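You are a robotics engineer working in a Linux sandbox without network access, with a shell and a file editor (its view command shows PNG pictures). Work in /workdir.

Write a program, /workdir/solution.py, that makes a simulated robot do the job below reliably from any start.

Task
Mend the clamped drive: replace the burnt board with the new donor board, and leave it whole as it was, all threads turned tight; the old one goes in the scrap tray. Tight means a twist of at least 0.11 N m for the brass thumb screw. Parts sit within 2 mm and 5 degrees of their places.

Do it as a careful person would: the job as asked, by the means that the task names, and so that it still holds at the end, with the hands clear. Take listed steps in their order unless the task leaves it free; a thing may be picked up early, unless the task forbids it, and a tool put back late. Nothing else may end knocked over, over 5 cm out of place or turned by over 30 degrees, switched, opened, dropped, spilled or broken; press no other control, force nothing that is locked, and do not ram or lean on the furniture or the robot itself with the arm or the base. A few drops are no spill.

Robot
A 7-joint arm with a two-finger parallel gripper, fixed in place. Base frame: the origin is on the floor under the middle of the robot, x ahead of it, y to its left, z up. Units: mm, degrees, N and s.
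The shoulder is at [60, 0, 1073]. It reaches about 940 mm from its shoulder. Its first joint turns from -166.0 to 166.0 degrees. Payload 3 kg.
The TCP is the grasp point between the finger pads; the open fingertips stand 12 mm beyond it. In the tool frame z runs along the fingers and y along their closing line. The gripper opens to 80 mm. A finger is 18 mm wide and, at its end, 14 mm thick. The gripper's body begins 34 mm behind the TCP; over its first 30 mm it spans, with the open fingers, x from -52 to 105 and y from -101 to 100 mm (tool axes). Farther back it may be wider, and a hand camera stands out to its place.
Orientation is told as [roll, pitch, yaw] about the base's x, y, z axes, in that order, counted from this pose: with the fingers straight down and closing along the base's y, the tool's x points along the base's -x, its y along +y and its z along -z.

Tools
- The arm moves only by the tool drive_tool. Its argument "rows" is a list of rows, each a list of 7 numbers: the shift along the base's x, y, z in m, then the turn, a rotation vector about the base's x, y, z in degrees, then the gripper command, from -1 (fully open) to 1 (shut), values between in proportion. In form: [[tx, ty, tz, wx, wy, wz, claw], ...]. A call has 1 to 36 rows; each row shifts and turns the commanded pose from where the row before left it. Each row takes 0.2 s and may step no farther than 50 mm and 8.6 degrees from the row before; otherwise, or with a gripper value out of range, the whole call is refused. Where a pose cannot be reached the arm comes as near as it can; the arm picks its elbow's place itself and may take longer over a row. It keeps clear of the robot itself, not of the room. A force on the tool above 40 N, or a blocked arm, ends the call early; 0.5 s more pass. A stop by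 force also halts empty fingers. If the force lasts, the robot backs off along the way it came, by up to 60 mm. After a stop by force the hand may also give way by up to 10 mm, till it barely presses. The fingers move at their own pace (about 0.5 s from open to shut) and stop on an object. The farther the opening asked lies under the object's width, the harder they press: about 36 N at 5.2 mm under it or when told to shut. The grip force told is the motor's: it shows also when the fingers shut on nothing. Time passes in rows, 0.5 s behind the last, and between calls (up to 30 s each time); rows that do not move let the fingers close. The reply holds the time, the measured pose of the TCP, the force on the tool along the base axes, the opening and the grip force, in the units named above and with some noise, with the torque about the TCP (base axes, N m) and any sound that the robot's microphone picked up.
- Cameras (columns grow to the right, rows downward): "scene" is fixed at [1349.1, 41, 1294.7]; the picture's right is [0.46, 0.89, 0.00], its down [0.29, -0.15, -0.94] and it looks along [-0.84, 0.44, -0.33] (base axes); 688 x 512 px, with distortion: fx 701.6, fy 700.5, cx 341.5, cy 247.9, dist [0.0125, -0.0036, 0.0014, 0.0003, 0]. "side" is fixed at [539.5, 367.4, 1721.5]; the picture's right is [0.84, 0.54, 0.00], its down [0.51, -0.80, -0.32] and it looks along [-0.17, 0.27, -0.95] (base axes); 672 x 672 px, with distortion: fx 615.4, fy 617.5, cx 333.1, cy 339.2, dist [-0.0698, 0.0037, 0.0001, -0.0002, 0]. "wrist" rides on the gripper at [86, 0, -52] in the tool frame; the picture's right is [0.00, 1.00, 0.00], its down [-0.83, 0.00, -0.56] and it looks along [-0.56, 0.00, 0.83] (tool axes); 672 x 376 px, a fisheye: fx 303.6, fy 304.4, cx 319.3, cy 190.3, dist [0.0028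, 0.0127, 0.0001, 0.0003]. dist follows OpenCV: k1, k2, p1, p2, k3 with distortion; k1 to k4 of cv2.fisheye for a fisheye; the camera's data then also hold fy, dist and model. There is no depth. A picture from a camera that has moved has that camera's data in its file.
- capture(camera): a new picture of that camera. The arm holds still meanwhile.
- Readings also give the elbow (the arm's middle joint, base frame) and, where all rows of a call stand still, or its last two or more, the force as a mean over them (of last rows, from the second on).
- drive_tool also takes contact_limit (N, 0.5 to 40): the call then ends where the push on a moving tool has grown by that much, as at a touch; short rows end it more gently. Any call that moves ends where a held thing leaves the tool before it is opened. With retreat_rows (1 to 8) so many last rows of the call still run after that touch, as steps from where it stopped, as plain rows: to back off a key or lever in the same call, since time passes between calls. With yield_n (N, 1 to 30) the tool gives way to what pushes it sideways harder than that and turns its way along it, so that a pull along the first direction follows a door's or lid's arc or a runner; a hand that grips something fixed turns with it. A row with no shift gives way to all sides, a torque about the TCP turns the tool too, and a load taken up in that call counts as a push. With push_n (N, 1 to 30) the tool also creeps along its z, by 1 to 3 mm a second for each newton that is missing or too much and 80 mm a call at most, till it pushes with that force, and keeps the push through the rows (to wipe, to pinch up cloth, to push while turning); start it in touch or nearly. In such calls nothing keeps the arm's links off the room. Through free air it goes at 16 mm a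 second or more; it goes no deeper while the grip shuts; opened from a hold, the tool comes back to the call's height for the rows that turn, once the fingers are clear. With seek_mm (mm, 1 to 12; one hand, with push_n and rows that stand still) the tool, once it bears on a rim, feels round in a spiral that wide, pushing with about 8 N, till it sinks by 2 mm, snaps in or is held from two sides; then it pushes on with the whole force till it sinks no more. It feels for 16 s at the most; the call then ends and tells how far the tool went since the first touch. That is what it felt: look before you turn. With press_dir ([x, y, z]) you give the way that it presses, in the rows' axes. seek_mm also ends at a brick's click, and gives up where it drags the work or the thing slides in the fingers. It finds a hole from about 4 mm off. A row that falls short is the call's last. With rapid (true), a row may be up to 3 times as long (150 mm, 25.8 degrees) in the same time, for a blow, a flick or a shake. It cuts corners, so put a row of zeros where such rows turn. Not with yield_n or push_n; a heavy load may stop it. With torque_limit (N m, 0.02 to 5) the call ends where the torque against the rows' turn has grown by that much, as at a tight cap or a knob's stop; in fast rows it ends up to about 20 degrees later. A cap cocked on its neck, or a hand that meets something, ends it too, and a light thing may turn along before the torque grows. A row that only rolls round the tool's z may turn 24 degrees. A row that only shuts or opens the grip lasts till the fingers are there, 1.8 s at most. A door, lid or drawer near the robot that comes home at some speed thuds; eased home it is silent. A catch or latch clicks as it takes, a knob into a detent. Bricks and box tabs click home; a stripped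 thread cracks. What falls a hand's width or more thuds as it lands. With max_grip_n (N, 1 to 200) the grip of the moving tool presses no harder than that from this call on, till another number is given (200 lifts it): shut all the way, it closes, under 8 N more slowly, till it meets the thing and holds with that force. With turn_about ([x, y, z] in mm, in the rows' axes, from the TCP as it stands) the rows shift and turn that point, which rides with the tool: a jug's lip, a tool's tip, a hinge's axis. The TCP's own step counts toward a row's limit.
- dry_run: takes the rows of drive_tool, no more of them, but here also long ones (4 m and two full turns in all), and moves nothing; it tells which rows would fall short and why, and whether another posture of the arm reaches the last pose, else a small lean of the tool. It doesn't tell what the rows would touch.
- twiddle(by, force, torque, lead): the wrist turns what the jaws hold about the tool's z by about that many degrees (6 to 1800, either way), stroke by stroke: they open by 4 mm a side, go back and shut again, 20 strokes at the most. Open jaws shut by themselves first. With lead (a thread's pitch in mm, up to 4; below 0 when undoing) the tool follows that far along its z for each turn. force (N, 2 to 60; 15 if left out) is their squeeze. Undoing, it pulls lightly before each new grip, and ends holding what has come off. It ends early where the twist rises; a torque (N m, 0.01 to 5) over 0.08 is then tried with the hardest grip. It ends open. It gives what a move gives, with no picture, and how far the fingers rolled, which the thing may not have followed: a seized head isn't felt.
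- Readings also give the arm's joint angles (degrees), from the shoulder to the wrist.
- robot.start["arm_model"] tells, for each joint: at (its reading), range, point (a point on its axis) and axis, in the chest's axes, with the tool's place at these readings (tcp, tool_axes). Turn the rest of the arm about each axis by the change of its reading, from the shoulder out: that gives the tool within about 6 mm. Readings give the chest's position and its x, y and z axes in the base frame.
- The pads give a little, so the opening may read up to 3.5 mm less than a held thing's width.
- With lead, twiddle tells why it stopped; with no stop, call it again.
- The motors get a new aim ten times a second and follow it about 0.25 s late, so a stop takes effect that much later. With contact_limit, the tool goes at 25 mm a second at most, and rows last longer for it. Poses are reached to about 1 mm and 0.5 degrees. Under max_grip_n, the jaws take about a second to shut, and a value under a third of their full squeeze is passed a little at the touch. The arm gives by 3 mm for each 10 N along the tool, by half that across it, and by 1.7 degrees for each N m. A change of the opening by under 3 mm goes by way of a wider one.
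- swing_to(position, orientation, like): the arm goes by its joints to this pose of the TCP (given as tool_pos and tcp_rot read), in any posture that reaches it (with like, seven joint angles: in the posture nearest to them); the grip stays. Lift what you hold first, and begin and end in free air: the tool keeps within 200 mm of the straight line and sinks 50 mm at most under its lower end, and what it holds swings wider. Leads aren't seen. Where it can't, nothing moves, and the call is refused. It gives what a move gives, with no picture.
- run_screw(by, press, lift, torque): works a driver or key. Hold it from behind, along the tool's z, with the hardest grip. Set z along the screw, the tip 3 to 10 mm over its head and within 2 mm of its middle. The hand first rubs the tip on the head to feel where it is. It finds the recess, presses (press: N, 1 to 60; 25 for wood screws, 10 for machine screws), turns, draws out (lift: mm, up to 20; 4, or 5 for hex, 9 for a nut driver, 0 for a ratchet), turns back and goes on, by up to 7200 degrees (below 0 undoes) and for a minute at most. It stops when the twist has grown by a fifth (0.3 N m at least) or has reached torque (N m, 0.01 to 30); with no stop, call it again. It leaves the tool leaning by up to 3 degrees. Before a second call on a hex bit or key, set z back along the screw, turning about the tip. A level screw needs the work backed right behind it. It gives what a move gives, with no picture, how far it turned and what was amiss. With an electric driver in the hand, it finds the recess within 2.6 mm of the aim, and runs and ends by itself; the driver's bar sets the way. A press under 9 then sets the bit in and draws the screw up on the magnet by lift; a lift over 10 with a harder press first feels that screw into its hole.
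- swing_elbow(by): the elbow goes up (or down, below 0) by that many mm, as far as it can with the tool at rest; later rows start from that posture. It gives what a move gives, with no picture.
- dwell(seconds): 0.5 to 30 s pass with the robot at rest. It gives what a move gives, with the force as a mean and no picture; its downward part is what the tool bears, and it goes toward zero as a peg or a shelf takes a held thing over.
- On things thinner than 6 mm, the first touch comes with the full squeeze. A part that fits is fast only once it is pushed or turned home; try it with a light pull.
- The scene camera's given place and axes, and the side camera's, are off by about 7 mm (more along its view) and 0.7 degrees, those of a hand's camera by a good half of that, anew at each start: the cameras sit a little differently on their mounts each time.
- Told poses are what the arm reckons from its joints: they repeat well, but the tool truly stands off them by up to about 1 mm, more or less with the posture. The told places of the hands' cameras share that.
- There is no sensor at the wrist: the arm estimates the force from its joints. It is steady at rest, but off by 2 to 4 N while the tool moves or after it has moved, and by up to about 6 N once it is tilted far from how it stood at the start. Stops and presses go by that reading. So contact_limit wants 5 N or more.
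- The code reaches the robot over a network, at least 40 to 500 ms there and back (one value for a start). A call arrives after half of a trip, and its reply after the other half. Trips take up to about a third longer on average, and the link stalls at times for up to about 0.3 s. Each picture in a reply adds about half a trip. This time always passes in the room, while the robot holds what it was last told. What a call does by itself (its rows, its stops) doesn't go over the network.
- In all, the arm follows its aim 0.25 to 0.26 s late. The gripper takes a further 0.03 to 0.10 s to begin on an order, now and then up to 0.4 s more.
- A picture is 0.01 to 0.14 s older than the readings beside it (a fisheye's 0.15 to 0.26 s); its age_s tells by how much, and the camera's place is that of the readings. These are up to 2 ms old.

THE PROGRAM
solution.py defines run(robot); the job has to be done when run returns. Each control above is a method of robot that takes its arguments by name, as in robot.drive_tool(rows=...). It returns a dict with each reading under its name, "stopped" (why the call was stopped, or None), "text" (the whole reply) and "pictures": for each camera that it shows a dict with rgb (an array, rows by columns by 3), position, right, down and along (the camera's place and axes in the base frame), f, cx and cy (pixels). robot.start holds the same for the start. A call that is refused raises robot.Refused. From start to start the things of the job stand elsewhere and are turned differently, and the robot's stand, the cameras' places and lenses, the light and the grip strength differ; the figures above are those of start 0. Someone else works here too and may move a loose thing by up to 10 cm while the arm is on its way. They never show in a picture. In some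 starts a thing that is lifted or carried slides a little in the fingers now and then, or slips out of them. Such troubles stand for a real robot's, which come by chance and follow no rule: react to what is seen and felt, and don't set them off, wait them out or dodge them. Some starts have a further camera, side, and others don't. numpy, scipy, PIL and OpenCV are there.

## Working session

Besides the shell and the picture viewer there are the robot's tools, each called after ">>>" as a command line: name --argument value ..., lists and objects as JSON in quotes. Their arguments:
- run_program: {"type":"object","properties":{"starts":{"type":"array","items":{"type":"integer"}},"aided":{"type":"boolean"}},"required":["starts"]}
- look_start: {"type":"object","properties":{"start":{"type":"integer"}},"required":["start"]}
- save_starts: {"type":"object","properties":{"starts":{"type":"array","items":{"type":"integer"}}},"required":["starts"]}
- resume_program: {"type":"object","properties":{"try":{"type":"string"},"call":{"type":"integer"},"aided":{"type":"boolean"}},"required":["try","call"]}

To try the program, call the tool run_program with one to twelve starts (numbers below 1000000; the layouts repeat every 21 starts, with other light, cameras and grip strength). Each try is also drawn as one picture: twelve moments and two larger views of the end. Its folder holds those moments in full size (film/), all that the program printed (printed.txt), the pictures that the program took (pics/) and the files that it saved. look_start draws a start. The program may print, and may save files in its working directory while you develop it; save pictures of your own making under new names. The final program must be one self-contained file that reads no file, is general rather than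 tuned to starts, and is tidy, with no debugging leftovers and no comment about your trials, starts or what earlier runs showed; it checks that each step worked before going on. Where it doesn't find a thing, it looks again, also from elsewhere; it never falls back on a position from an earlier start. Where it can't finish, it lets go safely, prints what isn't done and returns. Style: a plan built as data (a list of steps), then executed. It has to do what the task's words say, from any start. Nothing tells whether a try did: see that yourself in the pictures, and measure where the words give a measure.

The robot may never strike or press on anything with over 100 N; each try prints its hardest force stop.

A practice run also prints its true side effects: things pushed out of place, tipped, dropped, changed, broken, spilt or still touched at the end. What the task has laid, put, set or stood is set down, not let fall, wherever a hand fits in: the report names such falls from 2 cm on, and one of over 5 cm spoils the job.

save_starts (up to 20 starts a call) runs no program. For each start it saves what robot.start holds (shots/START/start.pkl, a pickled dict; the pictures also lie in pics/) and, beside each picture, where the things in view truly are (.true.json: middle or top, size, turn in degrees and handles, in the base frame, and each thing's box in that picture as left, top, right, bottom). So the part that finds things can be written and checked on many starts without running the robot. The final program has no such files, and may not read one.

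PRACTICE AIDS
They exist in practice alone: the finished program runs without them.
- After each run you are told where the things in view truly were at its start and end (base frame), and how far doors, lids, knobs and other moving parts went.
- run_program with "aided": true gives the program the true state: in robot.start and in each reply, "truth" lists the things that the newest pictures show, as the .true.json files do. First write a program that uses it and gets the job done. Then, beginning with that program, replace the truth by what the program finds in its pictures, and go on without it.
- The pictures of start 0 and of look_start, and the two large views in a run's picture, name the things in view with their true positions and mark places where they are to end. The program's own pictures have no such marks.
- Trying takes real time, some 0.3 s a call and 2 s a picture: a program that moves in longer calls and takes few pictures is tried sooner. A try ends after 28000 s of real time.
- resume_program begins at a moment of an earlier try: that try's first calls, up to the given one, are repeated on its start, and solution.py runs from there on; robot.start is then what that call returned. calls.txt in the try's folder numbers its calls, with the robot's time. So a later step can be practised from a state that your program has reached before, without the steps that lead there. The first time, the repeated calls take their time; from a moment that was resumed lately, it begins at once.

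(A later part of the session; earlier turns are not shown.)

```bash
cd /workdir/dev; ls; cat build.sh; wc -l p1_vision.py p2_motion.py; cat p1_vision.py
```

```text
a1.py
bak1_p1.py
bak1_p2.py
bak2_p1.py
bak2_p2.py
brief.sh
build.sh
calib.pkl
cam.py
dbg.py
e1.py
e10.py
e11.py
e2.py
e3.py
e4.py
e5.py
e6.py
e7.py
e8.py
e9.py
inject.py
lib.py
mont.py
off.py
old_p1.py
p1_vision.py
p2_motion.py
quiet.py
t1.py
t10.py
t11.py
t12.py
t13.py
t14.py
t15.py
t16.py
t17.py
t18.py
t19.py
t2.py
t20.py
t21.py
t22.py
t23.py
t3.py
t4.py
t5.py
t6.py
t7.py
t8.py
t9.py
x1.py
x2.py
x3.py
x4.py
x5.py
x_base.py
#!/bin/bash
cd /workdir/dev; cat p1_vision.py p2_motion.py "$@" > ../solution.py; python -c "import ast;ast.parse(open('../solution.py').read())"
  486 p1_vision.py
  676 p2_motion.py
 1162 total
"""Mends the clamped drive: swaps its burnt board for the donor board and tightens the thumb screw.

Things are found in the hand camera's pictures by their colour, then placed exactly by fitting their
outlines. Lengths are in mm and angles in degrees. A pose is a 4 x 4 matrix in the base frame.
"""
from collections import namedtuple
from itertools import chain

import cv2
import numpy as np
from numpy.linalg import inv, norm
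from scipy.ndimage import gaussian_filter1d, map_coordinates
from scipy.optimize import minimize
from scipy.spatial.transform import Rotation

# ---------------------------------------------------------------- the parts, as they are built

# A board's frame lies in the middle of its upper face, with the connector along its +x edge.
BOARD_HALF = np.array([25.0, 46.0])
BOARD_THICK = 1.6
BOARD_BOX = np.array([[-26.0, -47.0, -2.0], [26.0, 47.0, 0.5]])
CONNECTOR = np.array([[16.5, -36.0, 0.0], [25.0, 8.0, 7.0]])
BOARD_PARTS = [((-10, 22), (6, 6)), ((-9, -22), (6, 4)), ((22, -14), (3, 20))]    # middle, half size
BOARD_PRINT = [((-10, 22), (12, 12)), ((9, 40), (13, 5)), ((20, -14), (6, 23))]
PIN_HOLES = [(-17.0, -38.0), (17.0, 20.0)]
SCREW_HOLE = (2.0, -2.0)
RING_RADIUS = 2.72

# The drive's frame is that of a board seated on it. Its marks are bright discs: x, y, z, radius.
DRIVE_TOP, PIN_TOP = -5.6, 4.0
DRIVE_MIDDLE, DRIVE_HALF_WIDTH = -48.0, 50.8    # along x; along y
DRIVE_MARKS = [(-72.3, -0.4, -1.7, 9.0), (-37.0, -44.0, -3.9, 2.4), (-37.0, 44.0, -3.9, 2.4),
               (-111.0, -44.0, -4.1, 2.4), (-111.0, 44.0, -4.1, 2.4)]

# The screw's frame lies in the middle of its head's top, with z pointing away from the tip.
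FACE_RADIUS, HEAD_RADIUS, HEAD_LENGTH = 8.33, 8.87, 9.9
NECK_RADIUS, SHOULDER, TIP_RADIUS, SCREW_LENGTH = 4.25, 19.2, 1.8, 24.0
SCREW_BOX = np.array([[-10.0, -10.0, -SCREW_LENGTH], [10.0, 10.0, 0.0]])
PITCH, THREAD_DEPTH = 0.7, 2.8
LYING_TILT = 64.0      # of its axis, when it lies on its head's rim and its tip

# The screw rest's frame lies in the middle of its plate's top, the tray's in the middle of its rim.
REST_HALF, REST_BOSS, REST_BORE = np.array([21.7, 21.7]), 8.0, 2.5
TRAY_HALF, TRAY_DEPTH = np.array([49.7, 69.7]), 17.0

# How high these frames stand above the mat.
SEAT_HEIGHT, DONOR_HEIGHT, REST_HEIGHT, TRAY_HEIGHT = 35.6, 15.6, 6.0, 21.0
USUAL_BENCH = 750.0    # only to aim the first look; the true height is then seen and felt


# ---------------------------------------------------------------- poses

def pose(at=(0, 0, 0), turn=(0, 0, 0)):
    """The pose at a point, turned by a rotation vector."""
    m = np.eye(4)
    m[:3, :3] = Rotation.from_rotvec(np.array(turn, float), degrees=True).as_matrix()
    m[:3, 3] = at
    return m


def level(at, yaw=0.0):
    return pose(at, (0, 0, yaw))


def up(height):
    return pose((0, 0, height))


def origin(m):
    return m[:3, 3].copy()


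def apply(m, points):
    return np.asarray(points, float) @ m[:3, :3].T + m[:3, 3]


def heading(m):
    return np.degrees(np.arctan2(m[1, 0] - m[0, 1], m[0, 0] + m[1, 1]))


def tilt(m):
    return np.degrees(np.arccos(np.clip(m[2, 2], -1, 1)))


def turn_between(a, b):
    return Rotation.from_matrix(b[:3, :3] @ a[:3, :3].T).as_rotvec(degrees=True)


def between(a, b, part):
    """The pose that part of the way from one to another."""
    m = pose(turn=part * turn_between(a, b)) @ a
    m[:3, 3] = origin(a) + part * (origin(b) - origin(a))
    return m


def steadied(m, most=10.0):
    """A pose with its tilt cut down to so many degrees."""
    return between(level(origin(m), heading(m)), m, most / max(tilt(m), most))


def spun(m, point, angle):
    """A pose turned about the upright line through a point."""
    return level(point, angle) @ pose(-point) @ m


def apart(a, b):
    """The level distance between two poses."""
    return norm(a[:2, 3] - b[:2, 3])


def bearing(way):
    return np.degrees(np.arctan2(way[1], way[0]))


def wrap(angle):
    return (angle + 180) % 360 - 180


# ---------------------------------------------------------------- pictures

def colour_layers(rgb):
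    """Colour contrasts of a picture, after balancing its colour and brightness on its greys."""
    img = rgb.astype(np.float32)
    for limit in (0.35, 0.2):
        few = img[::4, ::4].reshape(-1, 3)
        top = few.max(1)
        grey = few[(top > 45) & (top < 235) & (np.ptp(few, axis=1) < limit * top)]
        if len(grey) > 100:
            img = img * (120 / np.median(grey, axis=0))
    r, g, b = cv2.split(img)
    light = (r + g + b) / 3
    return {"green": g - (r + b) / 2, "blue": b - r, "red": r - g, "brass": r - b,
            "gold": np.maximum(r - b, -10), "light": light, "dark": -light, "rgb": img}


def told_camera(picture):
    axes = np.array([picture["right"], picture["down"], picture["along"]], float).T
    return pose(picture["position"], Rotation.from_matrix(axes).as_rotvec(degrees=True))


class View:
    """A picture with its camera's pose, and the boxes (pose, corners) that hide things in it."""

    def __init__(self, picture, camera=None, blocks=()):
        self.camera = told_camera(picture) if camera is None else camera
        self.focal = np.array([picture["f"], picture.get("fy", picture["f"])])
        self.middle = np.array([picture["cx"], picture["cy"]])
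        self.dist = np.array(picture.get("dist", np.zeros(5)), float)
        self.fisheye = picture.get("model") == "fisheye"
        self.size = np.array(picture["rgb"].shape[1::-1])
        self.layers = colour_layers(picture["rgb"])
        self.blocks = list(blocks)

    def project(self, points, camera=None):
        camera = self.camera if camera is None else camera
        q = (np.asarray(points, float) - camera[:3, 3]) @ camera[:3, :3]
        side = np.hypot(q[..., 0], q[..., 1]) + 1e-9
        angle = np.arctan2(side, q[..., 2])
        if self.fisheye:
            radius = angle * np.polyval([*self.dist[3::-1], 1], angle ** 2)
        else:
            radius = np.tan(np.minimum(angle, 1.0))
            radius = radius * np.polyval([self.dist[4], self.dist[1], self.dist[0], 1], radius ** 2)
        return q[..., :2] * (radius / side)[..., None] * self.focal + self.middle

    def shows(self, points, blocks=()):
        """Which points lie inside the picture and behind none of the boxes."""
        pixels, rays = self.project(points), points - origin(self.camera)
        seen = np.all((pixels > 3) & (pixels < self.size - 4), axis=-1)
        seen &= rays @ self.camera[:3, 2] > 0.48 * norm(rays, axis=-1)
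        for frame, (low, high) in self.blocks + list(blocks):
            eye, way = origin(inv(frame) @ self.camera), rays @ frame[:3, :3] + 1e-9
            a, b = (low - eye) / way, (high - eye) / way
            enter, leave = np.minimum(a, b).max(-1), np.maximum(a, b).min(-1)
            seen &= ~((enter < leave) & (enter < 1) & (leave > 0))
        return seen

    def from_above(self, centre, reach, step):
        """The level plane through centre (rows along y): its colours, what is in view, its points."""
        ticks = np.arange(-reach, reach + step / 2, step)
        x, y = np.meshgrid(ticks, ticks)
        points = np.dstack([x, y, 0 * x]) + centre
        pixels = self.project(points).astype(np.float32)
        rgb = cv2.remap(self.layers["rgb"], pixels[..., 0], pixels[..., 1], cv2.INTER_LINEAR)
        return rgb, self.shows(points), points


# ---------------------------------------------------------------- rough search, by colour and shape

def likeness(rgb, colour):
    """From 0 to 1, how much each pixel looks like one of the job's colours."""
    r, g, b = cv2.split(rgb)
    top = rgb.max(-1) + 15
    measure, start, full = {
        "green": ((g - np.maximum(r, b)) / top, 0.04, 0.18),
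        "blue": (np.minimum(b - r, 3 * (b - g)) / top, 0.12, 0.35),
        "red": ((r - 1.3 * np.maximum(g, b)) / top, 0.10, 0.30),
        "brass": (np.minimum(g - b, 4 * (r - g) + 0.2 * top) / top, 0.15, 0.35),
        "dark": (-top, -115, -90),
    }[colour]
    return np.clip((measure - start) / (full - start), 0, 1)


def search(view, thing, centre, reach, step=2.0):
    """The few places on a level plane where a thing's shape fits its colour best, as (score, pose).

    thing.shape(x, y) is 1 where the colour should be, -1 where it should not, else 0.
    """
    half = int(thing.size / step)
    rgb, seen, points = view.from_above(np.asarray(centre, float), reach + thing.size, step)
    colour = np.where(seen, likeness(rgb, thing.colour), 0.4).astype(np.float32)
    x, y = np.meshgrid(*[np.arange(-half, half + 1) * step] * 2)
    scores = []
    for yaw in np.radians(thing.yaws):
        want = thing.shape(x * np.cos(yaw) + y * np.sin(yaw), y * np.cos(yaw) - x * np.sin(yaw))
        weights = (want > 0) / (want > 0).sum() - 1.6 * (want < 0) / (want < 0).sum()
        scores.append(cv2.matchTemplate(colour, weights.astype(np.float32), cv2.TM_CCORR))
    best, best_yaw = np.max(scores, 0), np.argmax(scores, 0)
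    found = []
    while len(found) < 3 and best.max() > 0.12:
        row, col = np.unravel_index(best.argmax(), best.shape)
        found.append((best[row, col], level(points[row + half, col + half], thing.yaws[best_yaw[row, col]])))
        cv2.circle(best, (int(col), int(row)), half, -1.0, -1)
    return found


def inside(x, y, half, margin=0.0, at=(0, 0)):
    return (abs(x - at[0]) < half[0] + margin) & (abs(y - at[1]) < half[1] + margin)


def plate_shape(half, border):
    """A rectangle with a border round it; the gap between them allows for an error of scale."""
    return lambda x, y: 1.0 * inside(x, y, half) + inside(x, y, half, 3) - inside(x, y, half, 3 + border)


def board_shape(x, y):
    want = plate_shape(BOARD_HALF, 9)(x, y)
    for areas, value in ((BOARD_PRINT, 0), (BOARD_PARTS, -1)):
        for at, half in areas:
            want[inside(x, y, half, 0, at)] = value
    return want


def head_shape(x, y):
    radius = np.hypot(x, y)
    return 1.0 * (radius < HEAD_RADIUS) - (abs(radius - HEAD_RADIUS - 6) < 4)


# ---------------------------------------------------------------- exact poses, by outlines

# Points along an outline that runs anticlockwise round the high side of a colour layer. A ridge is
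# a thin line of that colour. boxes are the parts of the thing itself that may hide the outline.
# A model gives a thing's outlines, in its own frame, as an eye at some point sees them.
Outline = namedtuple("Outline", "points tangents layer ridge boxes", defaults=(False, ()))
Marks = namedtuple("Marks", "points normals offsets weights")
Fit = namedtuple("Fit", "quality pose")
GOOD = 0.6


def arc(centre, radius, layer, count, start=0.0, end=2 * np.pi, **more):
    angle = start + (end - start) * (np.arange(count) + 0.5) / count
    cos, sin, zero = np.cos(angle), np.sin(angle), np.zeros(count)
    return Outline(np.c_[cos, sin, zero] * radius + centre, np.c_[-sin, cos, zero], layer, **more)


def slab(half, thickness, corner, eye, layer, **more):
    """The four sides of a slab's outline; a side that faces the camera ends at its lower edge."""
    sides = []
    for x, y in ((1, 0), (0, 1), (-1, 0), (0, -1)):
        out, along = np.array([x, y, 0.0]), np.array([-y, x, 0.0])
        reach, length = abs(out[:2] @ half), abs(along[:2] @ half) - corner
        middle = out * reach - [0, 0, thickness if eye @ out > reach else 0]
        points = middle + np.linspace(-length, length, int(length / 1.6))[:, None] * along
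        sides.append(Outline(points, np.tile(along, (len(points), 1)), layer, **more))
    return sides


def board_model(colour, screwed=False):
    """A board's four sides and, from near enough, the gold rings round its holes."""
    boxes = [CONNECTOR + [[-1, -1, -2], [1.5, 1, 0.5]]] + [SCREW_BOX + [*SCREW_HOLE, SHOULDER]] * screwed
    holes = PIN_HOLES + [SCREW_HOLE] * (not screwed)
    rings = [arc((*at, 0), RING_RADIUS, "gold", 16, ridge=True, boxes=boxes) for at in holes]
    return lambda eye: slab(BOARD_HALF, 0.7, 3, eye, colour, boxes=boxes) + rings * int(norm(eye) < 220)


def drive_model(eye):
    return [arc(mark[:3], mark[3], "light", 24 if mark[3] > 5 else 12) for mark in DRIVE_MARKS]


def broken_drive_model(eye):
    return board_model("green", screwed=True)(eye) + drive_model(eye)


def tray_model(eye):
    return slab(TRAY_HALF, 2.5, 15, eye, "red")


def rest_model(filled):
    """The sides of the rest's plate, and its bore unless the screw may stand in it."""
    boxes = [SCREW_BOX + [0, 0, REST_BOSS + SHOULDER]] * filled
    bore = [arc((0, 0, REST_BOSS), REST_BORE, "dark", 20)] * (not filled)
    return lambda eye: slab(REST_HALF, REST_HEIGHT, 6, eye, "dark", boxes=boxes) + bore


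def screw_model(eye):
    """The far and the near rim of the head's top, the head's lower edge, and the shoulder."""
    near = np.arctan2(eye[1], eye[0])
    head = np.array([[-7.5, -7.5, -HEAD_LENGTH], [7.5, 7.5, 0]])
    return [arc((0, 0, 0), FACE_RADIUS, "brass", 24, near + 1.55, near + 2 * np.pi - 1.55),
            arc((0, 0, 0), FACE_RADIUS, "light", 16, near - 1.4, near + 1.4),
            arc((0, 0, -HEAD_LENGTH), HEAD_RADIUS, "brass", 7, near - 1.25, near - 0.6),
            arc((0, 0, -HEAD_LENGTH), HEAD_RADIUS, "brass", 7, near + 0.6, near + 1.25),
            arc((0, 0, -SHOULDER), NECK_RADIUS, "brass", 16, near - 1.4, near + 1.4, boxes=[head])]


def standing_screw_model(eye):
    """The far rim of the head's top alone, since the sides mirror what the screw stands on."""
    first = np.arctan2(eye[1], eye[0]) + np.pi / 2
    return [arc((0, 0, 0), FACE_RADIUS, "brass", 10, start, start + np.pi / 3)
            for start in first + np.arange(3) * np.pi / 3]


def find_marks(view, outline, at, reach):
    """Looks across an outline, up to reach pixels to each side, for where the picture has it."""
    points = apply(at, outline.points)
    seen = view.shows(points, [(at, box) for box in outline.boxes])
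    pixels = view.project(points[seen])
    along = view.project(points[seen] + 0.1 * outline.tangents[seen] @ at[:3, :3].T) - pixels
    along /= norm(along, axis=1, keepdims=True) + 1e-12
    normals = np.c_[-along[:, 1], along[:, 0]]
    offsets = np.arange(-reach - 3, reach + 3.1, 0.5)
    spots = (pixels[:, None, None] + normals[:, None, None] * offsets[:, None, None]
             + along[:, None, None] * np.array([-1.0, 0.0, 1.0])[:, None])
    layer = view.layers[outline.layer]
    profile = map_coordinates(layer, [spots[..., 1], spots[..., 0]], order=1, mode="nearest").mean(2)
    if outline.ridge:
        response = -12 * gaussian_filter1d(profile, 2.4, axis=1, order=2)
    else:
        response = -5 * gaussian_filter1d(profile, 1.8, axis=1, order=1)
    favour = np.where(abs(offsets) <= reach, 1 - 0.5 * (offsets / reach) ** 2, 0)
    is_peak = (response >= np.roll(response, 1, 1)) & (response >= np.roll(response, -1, 1))
    peak = np.clip((response * favour * is_peak).argmax(1), 1, len(offsets) - 2)
    before, height, after = (response[np.arange(len(peak)), peak + k] for k in (-1, 0, 1))
    shift = offsets[peak] + 0.25 * np.clip((after - before) / (2 * height - before - after + 1e-6), -1, 1)
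    weights = np.clip((height - 2) / 10, 0, 1) * (abs(offsets[peak]) <= reach)
    return Marks(outline.points[seen], normals, (normals * pixels).sum(1) + shift, weights)


def gather(view, model, at, reach):
    return [find_marks(view, outline, at, reach) for outline in model(origin(inv(at) @ view.camera))]


def joined(parts):
    return Marks(*(np.concatenate(column) for column in zip(*parts)))


def misses(view, marks, at, camera=None):
    """By how many pixels a model at this pose misses its marks."""
    return (view.project(apply(at, marks.points), camera) * marks.normals).sum(1) - marks.offsets


def settle(offsets, weights, values, slack, soft):
    """The values, each within about its slack of zero, that bring most of the offsets to zero."""
    stiffness = np.maximum(slack, 1e-3) ** -2.0
    for _ in range(5):
        off = offsets(values)
        slope = 1e3 * np.array([offsets(values + step) - off for step in 1e-3 * np.eye(len(values))])
        trusted = slope * weights ** 2 / (1 + (off / soft) ** 2)
        values = values - np.linalg.solve(trusted @ slope.T + np.diag(stiffness),
                                          trusted @ off + stiffness * values)
    return values


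def fit(view, model, guess, slack, reaches=(10, 6, 3, 2)):
    """Moves a model from a guessed pose onto its outlines in a picture.

    slack is how far the guess may be off, along its own axes and about them; 0 holds it there.
    The quality, from 0 to 1, is the share found in place of the worse half of the outlines in view.
    """
    def moved(step):
        return guess @ pose(step[:3], step[3:])

    step = np.zeros(6)
    for reach in reaches:
        marks = joined(gather(view, model, moved(step), reach))
        step = settle(lambda s: misses(view, marks, moved(s)), marks.weights, step, slack, max(0.6, reach / 4))
    parts = gather(view, model, moved(step), 3)
    shares = sorted(np.mean((abs(misses(view, part, moved(step))) < 1.3) & (part.weights > 0.15))
                    for part in parts if len(part.points) >= 4)
    enough = len(shares) > len(parts) / 2
    return Fit(np.mean(shares[:(len(shares) + 1) // 2]) if enough else 0.0, moved(step))


def best_fit(view, model, guesses, slack):
    """The best of the fits from several guesses; one that leaves no doubt ends the trying."""
    best = Fit(0.0, None)
    for guess in guesses:
        best = max(best, fit(view, model, guess, slack), key=lambda found: found.quality)
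        if best.quality > 0.8:
            break
    return best


def calibrate(sightings, model, mount, height=None):
    """Finds how the camera truly sits on the hand, and the pose of a level thing seen in several views.

    A sighting is the hand's pose, its view, and the thing's pose as that view alone tells it. height
    fixes the thing's z, where it is known. Also returns the usual miss, in pixels.
    """
    start = level(origin(sightings[-1][2]), heading(sightings[-1][2]))
    start[2, 3] = start[2, 3] if height is None else height
    slack = np.array([3, 3, 5, 0.4, 0.4, 0.4, 30, 30, 30 if height is None else 0, 0, 0, 5])
    marks = [(hand, view, joined(gather(view, model, at, 2))) for hand, view, at in sightings]

    def poses(values):
        return mount @ pose(values[:3], values[3:6]), start @ pose(values[6:9], values[9:])

    def offsets(values):
        camera, at = poses(values)
        return np.concatenate([misses(view, some, at, hand @ camera) for hand, view, some in marks])

    values = np.zeros(12)
    for soft in (30, 2, 0.6):
        values = settle(offsets, np.concatenate([some.weights for *_, some in marks]), values, slack, soft)
    return *poses(values), np.median(abs(offsets(values)))


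# ---------------------------------------------------------------- a fallen screw, by its brass

def crossing(lines):
    """The point nearest to some lines, each given by two points."""
    across = [np.eye(3) - np.outer(b - a, b - a) / norm(b - a) ** 2 for a, b in lines]
    return np.linalg.solve(sum(across), sum(m @ a for m, (a, _) in zip(across, lines)))


def fit_fallen_screw(views, centre, floor):
    """The screw's pose, near a point and above the floor, that covers the brass in the pictures best."""
    cylinders = [np.vstack([arc((0, 0, z), radius, None, 24).points for z in ends]) for radius, ends in
                 ((HEAD_RADIUS, (-0.3, -HEAD_LENGTH)), (NECK_RADIUS, (-HEAD_LENGTH, -SHOULDER)))]
    patches = []
    for view in views:
        middle, size = view.project(centre), int(44 * view.focal[0] / norm(centre - origin(view.camera)))
        rgb = cv2.getRectSubPix(view.layers["rgb"], (size, size), tuple(middle))
        patches.append((view, middle - (size - 1) / 2, likeness(cv2.GaussianBlur(rgb, (0, 0), 0.8), "brass")))

    def placed(values):
        return level(centre + values[:3], values[3]) @ pose(turn=(0, values[4], 0)) @ up(6.5)

    def mismatch(values):
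        both = either = 0.0
        for view, corner, brass in patches:
            drawn = np.zeros(np.multiply(brass.shape, 4), np.uint8)
            for points in cylinders:
                pixels = 4 * (view.project(apply(placed(values), points)) - corner) + 1.5
                cv2.fillConvexPoly(drawn, cv2.convexHull(np.int32(8 * pixels)), 255, shift=3)
            drawn = cv2.resize(drawn, brass.shape, interpolation=cv2.INTER_AREA) / 255
            both, either = both + np.minimum(drawn, brass).sum(), either + np.maximum(drawn, brass).sum()
        sunk = floor - apply(placed(values), np.vstack(cylinders + [(0, 0, -SCREW_LENGTH)]))[:, 2].min()
        return 1 - both / either + 0.03 * max(sunk - 1.5, 0)

    lying = sorted((np.array([0, 0, 0, yaw, LYING_TILT]) for yaw in range(0, 360, 20)), key=mismatch)
    results = [minimize(mismatch, guess, method="Nelder-Mead", options={
        "initial_simplex": guess + np.vstack([np.zeros(5), np.diag([2, 2, 2, 15, 10])]), "xatol": 0.2, "maxfev": 250})
        for guess in lying[:3] + [np.array([0, 0, 0, 0, 180])]]
    best = min(results, key=lambda result: result.fun)
    return Fit(1 - best.fun, placed(best.x))


# ---------------------------------------------------------------- the things of the job

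# A thing: how it looks, the heights over the mat to search at, and how freely its pose is fitted.
Thing = namedtuple("Thing", "name colour shape size yaws heights model slack")
DRIVE = Thing("drive", "green", board_shape, 70, range(0, 360, 10), SEAT_HEIGHT + np.array([0, 25, -25, 55, -55]),
              broken_drive_model, (8, 8, 8, 0.7, 0.7, 5))
BURNT = Thing("burnt board", "green", board_shape, 70, range(0, 360, 10), (SEAT_HEIGHT, 6.0, 20.0),
              board_model("green"), (5, 5, 5, 5, 5, 5))
DONOR = Thing("donor board", "blue", board_shape, 70, range(0, 360, 10), (DONOR_HEIGHT, SEAT_HEIGHT, 2.0),
              board_model("blue"), (5, 5, 5, 5, 5, 5))
TRAY = Thing("scrap tray", "red", plate_shape(TRAY_HALF, 12), 108, range(-90, 90, 6), (TRAY_HEIGHT,),
             tray_model, (6, 6, 0.5, 0, 0, 5))
REST = Thing("screw rest", "dark", plate_shape(REST_HALF, 8), 46, range(-40, 50, 10), (REST_HEIGHT,),
             rest_model(filled=False), (5, 5, 0, 0, 0, 5))
FILLED_REST = REST._replace(model=rest_model(filled=True))
SCREW = Thing("thumb screw", "brass", head_shape, 20, (0,), (15.0,), screw_model, (3, 1, 3, 1, 6, 0))
```

```bash
cd /workdir/dev; cat p2_motion.py | head -520
```

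```text
# ---------------------------------------------------------------- the hand

FINGERTIP = 12.2        # how far the fingertips reach beyond the TCP
WRIST_RANGE = (-195, 105)


class Trouble(Exception):
    """Something went wrong that a new try at the step may mend."""


class Hand:
    """The arm with its gripper and camera.

    The hand's frame lies at the TCP, with z up the fingers, y along their closing line, and x the
    way that the camera looks.
    """

    def __init__(self, robot):
        self.robot, self.reading = robot, robot.start
        self.mount = inv(self.pose) @ told_camera(robot.start["pictures"]["wrist"])    # the camera's pose on it
        self.aim = self.pose      # the pose that the next rows count from
        self.claw = -1.0
        self.width = None         # of what the fingers are shut on

    @property
    def pose(self):
        turn = Rotation.from_euler("xyz", self.reading["tcp_rot"], degrees=True)
        return pose(self.reading["tool_pos"], turn.as_rotvec(degrees=True))

    @property
    def gap(self):
        return self.reading["finger_gap"]

    def call(self, control, **args):
        """Runs a control and tells why it stopped, if it did."""
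        self.reading = getattr(self.robot, control)(**args)
        self.aim = self.pose
        stopped = self.reading["stopped"] or ""
        if self.width and ("left the tool" in stopped or self.gap < self.width / 2):
            self.open(self.width + 10)
            raise Trouble("it slipped out of the fingers")
        return stopped

    def follow(self, path, pause=1, **limits):
        """Goes through the poses, one in each row; tells whether one of the limits ended the move."""
        path = [self.aim] + path
        steps = [[*(origin(b) - origin(a)) / 1000, *turn_between(a, b)] for a, b in zip(path, path[1:])]
        rows = [[*map(float, step), float(self.claw)] for step in steps + [[0] * 6] * pause]
        for first in range(0, len(rows), 36):
            stopped = self.call("drive_tool", rows=rows[first:first + 36], **limits)
            if "as much as was asked" in stopped:
                return True
            if stopped:
                raise Trouble(f"the arm {stopped}")
        if norm(origin(path[-1]) - origin(self.pose)) < 1.5:
            self.aim = between(path[-1], self.pose, 0.35)    # only a part of a small miss lasts
        return False

    def move(self, goal, pace=35.0, **limits):
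        """Goes straight to a pose, turning the way round that the wrist allows."""
        spin = wrap(heading(goal) - heading(self.aim))
        if abs(spin) > 90 and not WRIST_RANGE[0] < self.reading["joint angles"][6] - spin < WRIST_RANGE[1]:
            spin -= 360 * np.sign(spin)
        unspun = goal.copy()
        unspun[:3, :3] = (level((0, 0, 0), -spin) @ goal)[:3, :3]
        shift, lean = norm(origin(goal) - origin(self.aim)), norm(turn_between(self.aim, unspun))
        count = int(max(shift / pace, (abs(spin) + lean) / min(8.0, pace))) + 1
        path = [between(self.aim, unspun, number / count) for number in range(1, count + 1)]
        return self.follow([spun(at, origin(at), spin * number / count) for number, at in enumerate(path, 1)], **limits)

    def rise(self, height, **how):
        return self.move(up(height) @ self.aim, **how)

    def travel(self, goal, height):
        """Goes to a pose: up to this height first, if it is below, then across, then down."""
        if self.aim[2, 3] < height - 2:
            self.rise(height - self.aim[2, 3])
        if goal[2, 3] < height - 2:
            self.move(up(height - goal[2, 3]) @ goal)
        self.move(goal)

    def feel(self, goal):
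        """Creeps toward a pose; tells whether something stopped it, twice at the same place."""
        met = None
        for _ in range(6):
            if not self.move(goal, pace=2.0, contact_limit=6):
                return False
            if met is not None and norm(origin(self.pose) - met) < 0.8:
                break
            met = origin(self.pose)
        return True

    def open(self, gap):
        self.width, self.claw = None, np.clip(1 - gap / 40, -1, 1)
        self.follow([], pause=3)

    def grip(self, width, force):
        """Shuts the fingers on a thing of about this width."""
        self.claw = 1.0
        self.follow([], pause=7, max_grip_n=force)
        found = self.gap
        if not 0.7 * width - 1 < found < width + 2.5:
            self.open(max(found, width) + 8)
            raise Trouble(f"the fingers shut to {found:.0f} mm on a thing of {width:.0f} mm")
        self.width = found

    def twiddle(self, by, **how):
        """Turns a screw, clockwise if by is above 0; tells why it stopped and how far it went."""
        self.width = None
        stopped = self.call("twiddle", by=by, lead=float(np.sign(by)) * PITCH, **how)
        self.claw = 1 - self.gap / 40
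        if "still held" in stopped:
            self.width, self.claw = self.gap, 1.0
        return stopped, self.reading.get("fingers rolled", 0.0)

    def look(self):
        blocks = []
        for side in (-1, 1):
            for inner, outer, half, low, high in ((0.3, 15, 10, -12.5, 12), (6, 34, 12, 9, 50)):
                near, far = sorted([side * (self.gap / 2 + inner), side * (self.gap / 2 + outer)])
                blocks.append((self.pose, np.array([[-half, near, low], [half, far, high]])))
        return View(self.robot.capture(camera="wrist")["pictures"]["wrist"], self.pose @ self.mount, blocks)


# ---------------------------------------------------------------- the job

# A board is held by its connector, as near to its middle as may be; the screw by its head.
CONNECTOR_WIDTH, CONNECTOR_LENGTH, _ = CONNECTOR[1] - CONNECTOR[0]
SCREW_WIDTH, SCREW_BITE = 2 * HEAD_RADIUS, 10.2
LIGHT_SQUEEZE, FIRM_SQUEEZE, FULL_SQUEEZE = 14, 30, 200    # N
TIGHT = 0.11            # N m
MOST_SWING = 16.0       # a thing that hangs more askew in the fingers is taken up anew
OVERVIEW = 240.0        # how high the hand stands over a thing to see all round it

# How a held thing may have slid and swung between the pads.
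SLIDES = [pose((x, 0, z), (0, swing, 0))
          for swing in (0, -9, 9) for z in (0, -3.5) for x in (0, -3.5, 3.5, -7, 7)]


# A grasp: the hand's pose, the width gripped, and by how much the fingers may stop short of that pose.
# A makeshift grasp only serves to move the thing to where it can be taken up well.
Grasp = namedtuple("Grasp", "pose width squeeze leeway makeshift", defaults=(FULL_SQUEEZE, 3.0, False))


def lookout(at, height, yaw):
    """The hand's pose, so high over a thing, that has the thing in the middle of the picture."""
    return level(origin(at) + [0, 0, height], yaw) @ pose((min(0.0, 54 - 0.62 * height), 0, 0))


def nearest_yaw(yaw, wanted, period):
    return yaw + period * round((wanted - yaw) / period)


class Job:
    """What is known of the work place, and the actions and checks that the plan is made of."""

    def __init__(self, robot):
        self.robot, self.hand = robot, Hand(robot)
        self.view = None          # the newest picture
        self.where = {}           # each thing's pose when it was last seen, by name
        self.mat = USUAL_BENCH
        self.yaw = 0.0            # the hand's heading for work at the drive
        self.held = None          # the loose thing last gripped
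        self.hold = None          # its pose in the hand's frame
        self.hold_seen = False    # whether the newest picture shows that pose

    @property
    def seat(self):
        return self.where[DRIVE.name]

    @property
    def work(self):
        """The frame at the drive's seat with x pointing ahead, as the hand does when it works there."""
        return level(origin(self.seat), self.yaw)

    @property
    def holding(self):
        return self.held if self.hand.width else None

    def screw_in_drive(self, seat, raised=0.0):
        return level(apply(seat, (*SCREW_HOLE, SHOULDER + raised)), self.yaw)

    def screw_in_rest(self, rest):
        return level(apply(rest, (0, 0, REST_BOSS + SHOULDER)), self.yaw)

    def on_mat(self, at):
        ahead, aside, _ = origin(inv(self.work) @ at)
        return -300 < ahead < 150 and abs(aside) < 380

    def free_place(self):
        """The place on the near side of the drive that is farthest from the screw's rest and the tray."""
        def room(place):
            return min(norm(np.maximum(abs(origin(inv(self.last_place(thing)) @ place)[:2]) - half, 0))
                       for thing, half in ((REST, REST_HALF), (TRAY, TRAY_HALF)))

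        return max((self.work @ pose((-120, aside, 0)) for aside in range(-130, 70, 10)), key=room)

    # ------------------------------------------------------------ seeing

    def look_from(self, spot):
        """Takes a picture from a pose of the hand. It also tells anew how the held thing sits in the fingers."""
        self.travel(spot)
        self.view = self.hand.look()
        if self.holding:
            slack, box, good = ((SCREW.slack, SCREW_BOX, GOOD + 0.15) if self.held is SCREW
                                else ((3, 3, 3, 4, 2, 2), BOARD_BOX, GOOD))
            guesses = (self.hand.pose @ slide @ self.hold for slide in SLIDES)
            found = best_fit(self.view, self.held.model, guesses, slack)
            self.hold_seen = found.quality > good and tilt(inv(self.hand.pose) @ found.pose) < MOST_SWING
            if self.hold_seen:
                self.hold = inv(self.hand.pose) @ found.pose
            self.view.blocks.append((self.hand.pose @ self.hold, box))

    def overviews(self):
        """Poses of the hand from which it sees all of the mat between them."""
        return [lookout(self.work @ pose((ahead, aside, 0)), OVERVIEW, self.yaw + turn)
                for ahead, aside, turn in ((0, 50, 0), (-100, 0, 0), (-50, 200, 0), (-50, -120, 0), (0, 50, 50))]

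    def guesses(self, thing):
        """Where a thing may be: wherever the newest picture has its colour and shape."""
        x, y, _ = apply(self.hand.pose, (50, 0, 0))
        for height in thing.heights:
            for _, guess in search(self.view, thing, (x, y, self.mat + height), 330):
                if thing is DRIVE or self.on_mat(guess):
                    yield guess
                    if thing.shape is board_shape:
                        yield guess @ level((0, 0, 0), 180)

    def sees(self, thing):
        last = [self.where[thing.name]] if thing.name in self.where else []
        found = best_fit(self.view, thing.model, chain(last, self.guesses(thing)), thing.slack)
        if found.quality > GOOD:
            self.where[thing.name] = found.pose
        return found.quality > GOOD

    def find(self, thing):
        """Finds a thing in the newest picture, else from above its last place, else from all round."""
        last = self.where.get(thing.name)
        spots = [] if last is None else [lookout(last, 70, self.yaw), lookout(last, 140, self.yaw)]
        spots += self.overviews()
        while not self.sees(thing):
            if not spots:
                raise Trouble(f"the {thing.name} is not to be seen")
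            self.look_from(spots.pop(0))
        return self.where[thing.name]

    def last_place(self, thing):
        return self.where[thing.name] if thing.name in self.where else self.find(thing)

    def mark_drive(self):
        """The drive's pose as the newest picture tells it, so that the arm's own errors cancel."""
        found = fit(self.view, drive_model, self.seat, (1, 1, 0, 0, 0, 0.1), (4, 2))
        return found.pose if found.quality > GOOD - 0.2 else self.seat

    # ------------------------------------------------------------ moving

    def travel(self, goal):
        """Takes the hand to a pose, over everything on the mat; what it holds goes no higher than it must."""
        height = self.mat + 80
        if self.holding:
            box = SCREW_BOX * [0.2, 0.2, 1] if self.holding is SCREW else BOARD_BOX
            corners = np.array(np.meshgrid(*box.T)).reshape(3, -1).T
            lowest = min(apply(at @ self.hold, corners)[:, 2].min() - at[2, 3] for at in (goal, self.hand.pose))
            height = self.seat[2, 3] + PIN_TOP + 4.5 - min(lowest, -FINGERTIP)
        if apart(goal, self.hand.pose) < 6 and abs(wrap(heading(goal) - heading(self.hand.pose))) < 10:
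            self.hand.move(goal)
        else:
            self.hand.travel(goal, height)

    def ready(self, gap=None):
        """Frees the hand, lifts it clear of everything and opens it."""
        if self.hand.width:
            self.hand.open(self.hand.gap + 8)
        if self.hand.pose[2, 3] < self.mat + 73:
            self.hand.rise(self.mat + 80 - self.hand.pose[2, 3])
        if gap is not None and abs(self.hand.gap - gap) > 1:
            self.hand.open(gap)

    def approach(self, thing, heights, facing):
        """Comes down over a thing, looking again at each height till it is seen to stay in place."""
        at, heights = self.last_place(thing), list(heights)
        for _ in range(8):
            self.look_from(lookout(at, heights[0], facing(at)))
            before, at = at, self.find(thing)
            if norm(origin(at) - origin(before)) < 4 and self.hand.pose[2, 3] < at[2, 3] + heights[0] + 10:
                heights.pop(0)
            if not heights:
                return at
        raise Trouble(f"the {thing.name} doesn't keep its place")

    def take(self, thing, at, grasps):
        """Feels its way down to the first of the grasps that has room, grips the thing and lifts it a little."""
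        for grasp in grasps:
            self.ready(grasp.width + 8)
            self.travel(grasp.pose @ up(50))
            if not self.hand.move(grasp.pose @ up(12), pace=5, contact_limit=12):
                self.hand.feel(grasp.pose)
            if norm(origin(grasp.pose) - origin(self.hand.pose)) < grasp.leeway:
                self.hand.grip(grasp.width, grasp.squeeze)
                self.held, self.hold = thing, inv(self.hand.pose) @ at
                self.hand.rise(8, pace=2.5)
                if grasp.makeshift:
                    self.put_aside()
                    raise Trouble(f"the {thing.name} had to be moved to a free place first")
                return
        self.back_off(f"the fingers can't get down at the {thing.name}")

    def put_aside(self):
        """Sets the held thing down in a free place: a screw with its tip ahead, a board as on the drive."""
        axis, wanted = (2, -self.work[:3, 0]) if self.held is SCREW else (0, self.seat[:3, 0])
        spots = [self.free_place() @ level((0, 0, 20), turn) @ pose(-origin(self.hold) * [1, 1, 0])
                 for turn in (0, -90, 90)]
        self.travel(max(spots, key=lambda spot: (spot @ self.hold)[:3, axis] @ wanted))
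        self.set_down()

    def bring(self, base, target_on, heights):
        """Carries the held thing to the pose target_on(pose of base), and lowers it till it bears.

        It looks again at each of the heights over that pose. Tells how far above it the thing stays.
        """
        target, heights = target_on(self.last_place(base)), list(heights)
        for _ in range(8):
            self.look_from(up(heights[0]) @ target @ inv(self.hold))
            target = target_on(self.mark_drive() if base is DRIVE else self.find(base))
            if self.hold_seen and norm(origin(up(heights[0]) @ target) - origin(self.hand.pose @ self.hold)) < 2.5:
                if len(heights) == 1:
                    self.hand.move(up(heights[0] - 1) @ target @ inv(self.hold), pace=2)
                    self.hand.feel(up(-4) @ target @ inv(self.hold))
                    return (self.hand.pose @ self.hold)[2, 3] - target[2, 3]
                heights.pop(0)
        self.put_aside()
        raise Trouble(f"what is held can't be lined up with the {base.name}")

    def back_off(self, trouble):
        self.hand.rise(8, pace=4)
        raise Trouble(trouble)

    def release(self):
        self.where[self.held.name], self.held = self.hand.pose @ self.hold, None
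        self.hand.open(self.hand.gap + 10)
        self.hand.move(self.hand.aim @ up(25), pace=8)

    def set_down(self):
        """Lowers the held thing onto whatever is under it, and lets go."""
        self.hand.feel(up(self.mat - self.hand.pose[2, 3]) @ self.hand.pose)
        self.release()

    # ------------------------------------------------------------ finding the drive

    def leads(self):
        """Places where a green board may lie: in the first pictures, then in a sweep round the robot."""
        def seen_in(pictures):
            found = [hit for picture in pictures.values()
                     for hit in search(View(picture), DRIVE, (0, 0, self.mat + SEAT_HEIGHT), 950, step=4)]
            return [at for _, at in sorted(found, key=lambda hit: -hit[0]) if 300 < norm(at[:2, 3]) < 980][:3]

        yield from seen_in(self.robot.start["pictures"])
        x, y, z = self.robot.start["tool_pos"]
        for turn in (0, -35, -70, 35):
            self.hand.move(level((0, 0, z), bearing((x, y)) + turn) @ pose((np.hypot(x, y), 0, 0)))
            yield from seen_in(self.robot.capture(camera="wrist")["pictures"])

    def find_drive(self):
        for lead in self.leads():
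            self.look_from(lookout(lead, OVERVIEW, bearing(origin(lead))))
            if self.sees(DRIVE):
                self.mat = self.seat[2, 3] - SEAT_HEIGHT
                self.yaw = nearest_yaw(heading(self.seat) + 90, bearing(origin(lead)) + 20, 180)
                return
        raise Trouble("no drive with a green board is to be seen")

    def measure_drive(self):
        """Calibrates the hand's camera on the drive from several sides, and feels the drive's height."""
        sightings, mount, miss = [], self.hand.mount, np.inf
        for height, turn in ((OVERVIEW, 0), (80, -65), (80, 65), (90, 0), (45, 0)):
            self.look_from(lookout(self.seat, height, self.yaw + turn))
            if self.sees(DRIVE):
                sightings.append((self.hand.pose, self.view, self.seat))
                self.hand.mount, self.where[DRIVE.name], miss = calibrate(sightings, DRIVE.model, mount)
                self.mat = self.seat[2, 3] - SEAT_HEIGHT
        if len(sightings) < 4 or miss > 0.8:
            raise Trouble("the pictures of the drive don't agree")
        self.yaw = nearest_yaw(heading(self.seat) + 90, self.yaw, 180)
        astride = self.work @ up(FINGERTIP + DRIVE_TOP)
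        self.hand.open(2 * BOARD_HALF[0] + 12)
        self.hand.move(up(20) @ astride)
        if not self.hand.feel(up(-18) @ astride):
            raise Trouble("the fingers don't meet the drive")
        height = self.hand.pose[2, 3] - FINGERTIP - DRIVE_TOP
        self.hand.rise(40)
        self.hand.mount, self.where[DRIVE.name], _ = calibrate(sightings, DRIVE.model, mount, height)
        self.mat, self.where[BURNT.name] = height - SEAT_HEIGHT, self.seat
        spot, self.view, _ = sightings[0]
        self.view.camera = spot @ self.hand.mount
        for thing in (REST, TRAY, DONOR):
            self.sees(thing)

    # ------------------------------------------------------------ the boards

    def across(self, board):
        """The hand's heading that shuts the fingers across a board's connector; as at the drive, if it can."""
        turn = wrap(heading(board) - heading(self.seat))
        return self.yaw + (turn if abs(turn) < 115 else wrap(turn + 180))

    def take_board(self, board):
        """Takes a board across its connector; by the connector's ends if it leans sideways or is hemmed in."""
        self.ready(CONNECTOR_WIDTH + 8)
        at = self.approach(board, (90, 50), self.across)
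        middle = steadied(at @ pose((CONNECTOR[:, 0].mean(), -5, 0.6)))
        proper = Grasp(middle @ level((0, 0, FINGERTIP), self.across(at) - heading(at)), CONNECTOR_WIDTH, FIRM_SQUEEZE)
        lean = np.degrees(np.arctan2(at[2, 0], at[2, 2]))    # above 0 where the connector is uppermost
        inner = np.clip(7 - 0.3 * lean, 7, 20)               # where the fingers' inner edges come down
        foot = steadied(at @ pose((inner, CONNECTOR[:, 1].mean(), 0), (0, lean, 0)))
        height = FINGERTIP + 0.8 + max(0, (BOARD_HALF[0] - inner) * at[2, 0])
        turn = nearest_yaw(heading(foot), self.yaw - 10, 180) - heading(foot)
        by_ends = Grasp(foot @ level((8.5, 0, height), turn), CONNECTOR_LENGTH, makeshift=True)
        self.take(board, at, [proper, by_ends] if abs(lean) < 12 else [by_ends])

    def scrap_board(self):
        def on_floor(tray):
            """A little off the middle, to leave room for the outer finger."""
            yaw = nearest_yaw(heading(tray), self.yaw + heading(self.hold), 180)
            return level(origin(tray), yaw) @ pose((-7, 0, BOARD_THICK - TRAY_DEPTH))

        if not self.holding:
            self.take_board(BURNT)
        if self.bring(TRAY, on_floor, (38,)) > 8:
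            self.back_off("the burnt board doesn't go down into the tray")
        self.release()

    def board_is_scrapped(self):
        self.look_from(lookout(self.where[BURNT.name], 90, self.yaw))
        board, tray = self.find(BURNT), self.find(TRAY)
        corners = apply(inv(tray) @ board, [(x, y, 0) for x in BOARD_BOX[:, 0] for y in BOARD_BOX[:, 1]])
        return np.all(abs(corners[:, :2]) < TRAY_HALF + 1) and corners[:, 2].mean() < -4

    def seat_donor(self):
        if not self.holding:
            self.take_board(DONOR)
        if self.bring(DRIVE, lambda seat: seat, (14, 7.5)) > 2.2:
            self.back_off("the donor board doesn't go down over its pins")
        self.release()

    def donor_is_seated(self):
        self.look_from(lookout(self.seat, 55, self.yaw))
        off = inv(self.mark_drive()) @ self.find(DONOR)
        return norm(origin(off)) < 1.4 and abs(heading(off)) < 2 and tilt(off) < 1.5

    # ------------------------------------------------------------ where the screw is

    def screw_height(self):
        """How far the screw stands out of its seat in the drive; None if it isn't in that hole."""
        self.ready(SCREW_WIDTH + 16)
        self.look_from(lookout(self.screw_in_drive(self.seat), 22, self.yaw))
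        home = self.screw_in_drive(self.mark_drive())
        found = fit(self.view, standing_screw_model, up(1.5) @ home, (0.1, 0.3, 3, 0, 0, 0))
        raised = found.pose[2, 3] - home[2, 3]
        return raised if found.quality > GOOD and -2 < raised < THREAD_DEPTH + 1.5 else None

    def parked_screw(self):
        """The screw's pose if it stands in its rest, else None."""
        self.ready(SCREW_WIDTH + 16)
        home = self.screw_in_rest(self.approach(FILLED_REST, (50,), lambda _: self.yaw))
        found = fit(self.view, standing_screw_model, home, (2, 2, 0, 0, 0, 0))
        return found.pose if found.quality > GOOD and apart(found.pose, home) < 2.5 else None

    def fallen_screw(self):
        """Looks at each brass spot on the mat from three sides, till one is the screw; tells its pose."""
        for spot in self.overviews():
            self.look_from(spot)
            eye = origin(self.view.camera)
            for lead in [origin(at) for at in self.guesses(SCREW)]:
                views, lines = [], [(eye, lead)]
                for turn in (-55, 0, 55):
                    self.look_from(level(lead, self.yaw + turn) @ pose((40, 0, 75)))
                    for _, at in search(self.view, SCREW, lead, 40, step=1.0)[:1]:
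                        views.append(self.view)
                        lines.append((origin(self.view.camera), origin(at)))
                        lead = crossing(lines).clip((-np.inf, -np.inf, self.mat + 5), (np.inf, np.inf, self.mat + 50))
                if len(views) > 1:
                    found = fit_fallen_screw(views, lead, self.mat)
                    if found.quality > GOOD:
                        return found.pose
        raise Trouble("the thumb screw is not to be seen")

    # ------------------------------------------------------------ picking the screw up

    def take_screw(self):
        """Picks the loose screw up, from its rest or from where it has fallen, so that it hangs upright."""
        at = self.parked_screw()
        if at is not None:
            self.take(SCREW, at, [Grasp(at @ up(FINGERTIP - SCREW_BITE), SCREW_WIDTH)])
            return
        at = self.fallen_screw()
        upturned = tilt(at) > 130
        if upturned and apart(at, self.free_place()) < 25:
            self.topple_screw(at)
            raise Trouble("the thumb screw had to be pushed over first")
        head, tipward = apply(at, (0, 0, -HEAD_LENGTH / 2)), bearing(-at[:3, 2])
        easy, grasps = bearing(head) + 45, []
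        for turn, width in ((0, SCREW_WIDTH), (180, SCREW_WIDTH), (90, SCREW_LENGTH), (-90, SCREW_LENGTH)):
            if abs(wrap(tipward + turn - easy)) < 145:
                point = head if width == SCREW_WIDTH or upturned else apply(at, (0, 0, -SCREW_LENGTH / 2))
                grasps.append(Grasp(level((*point[:2], head[2] + FINGERTIP - 5.5), tipward + turn),
                                    SCREW_WIDTH if upturned else width, leeway=4.7, makeshift=upturned or turn != 0))
        self.take(SCREW, at, grasps)
        self.right_screw()

    def topple_screw(self, at):
        """Pushes the upturned screw over by its tip, rising a little to let its head's rim pass."""
        foot = level((*at[:2, 3], self.mat + FINGERTIP), self.yaw)
        self.ready(0)
        self.travel(foot @ pose((-17, 0, 50)))
        if not self.hand.feel(foot @ pose((-17, 0, SCREW_LENGTH - 5))):
            self.hand.move(foot @ pose((19, 0, SCREW_LENGTH - 2.5)), pace=15)

    def right_screw(self):
        """Swings the held screw upright between the pads, by leaning its tip on the drive's near side."""
        lean = np.arctan2(-self.hold[0, 2], self.hold[2, 2])
        pivot = apply(self.hold, (0, 0, -HEAD_LENGTH / 2))
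```

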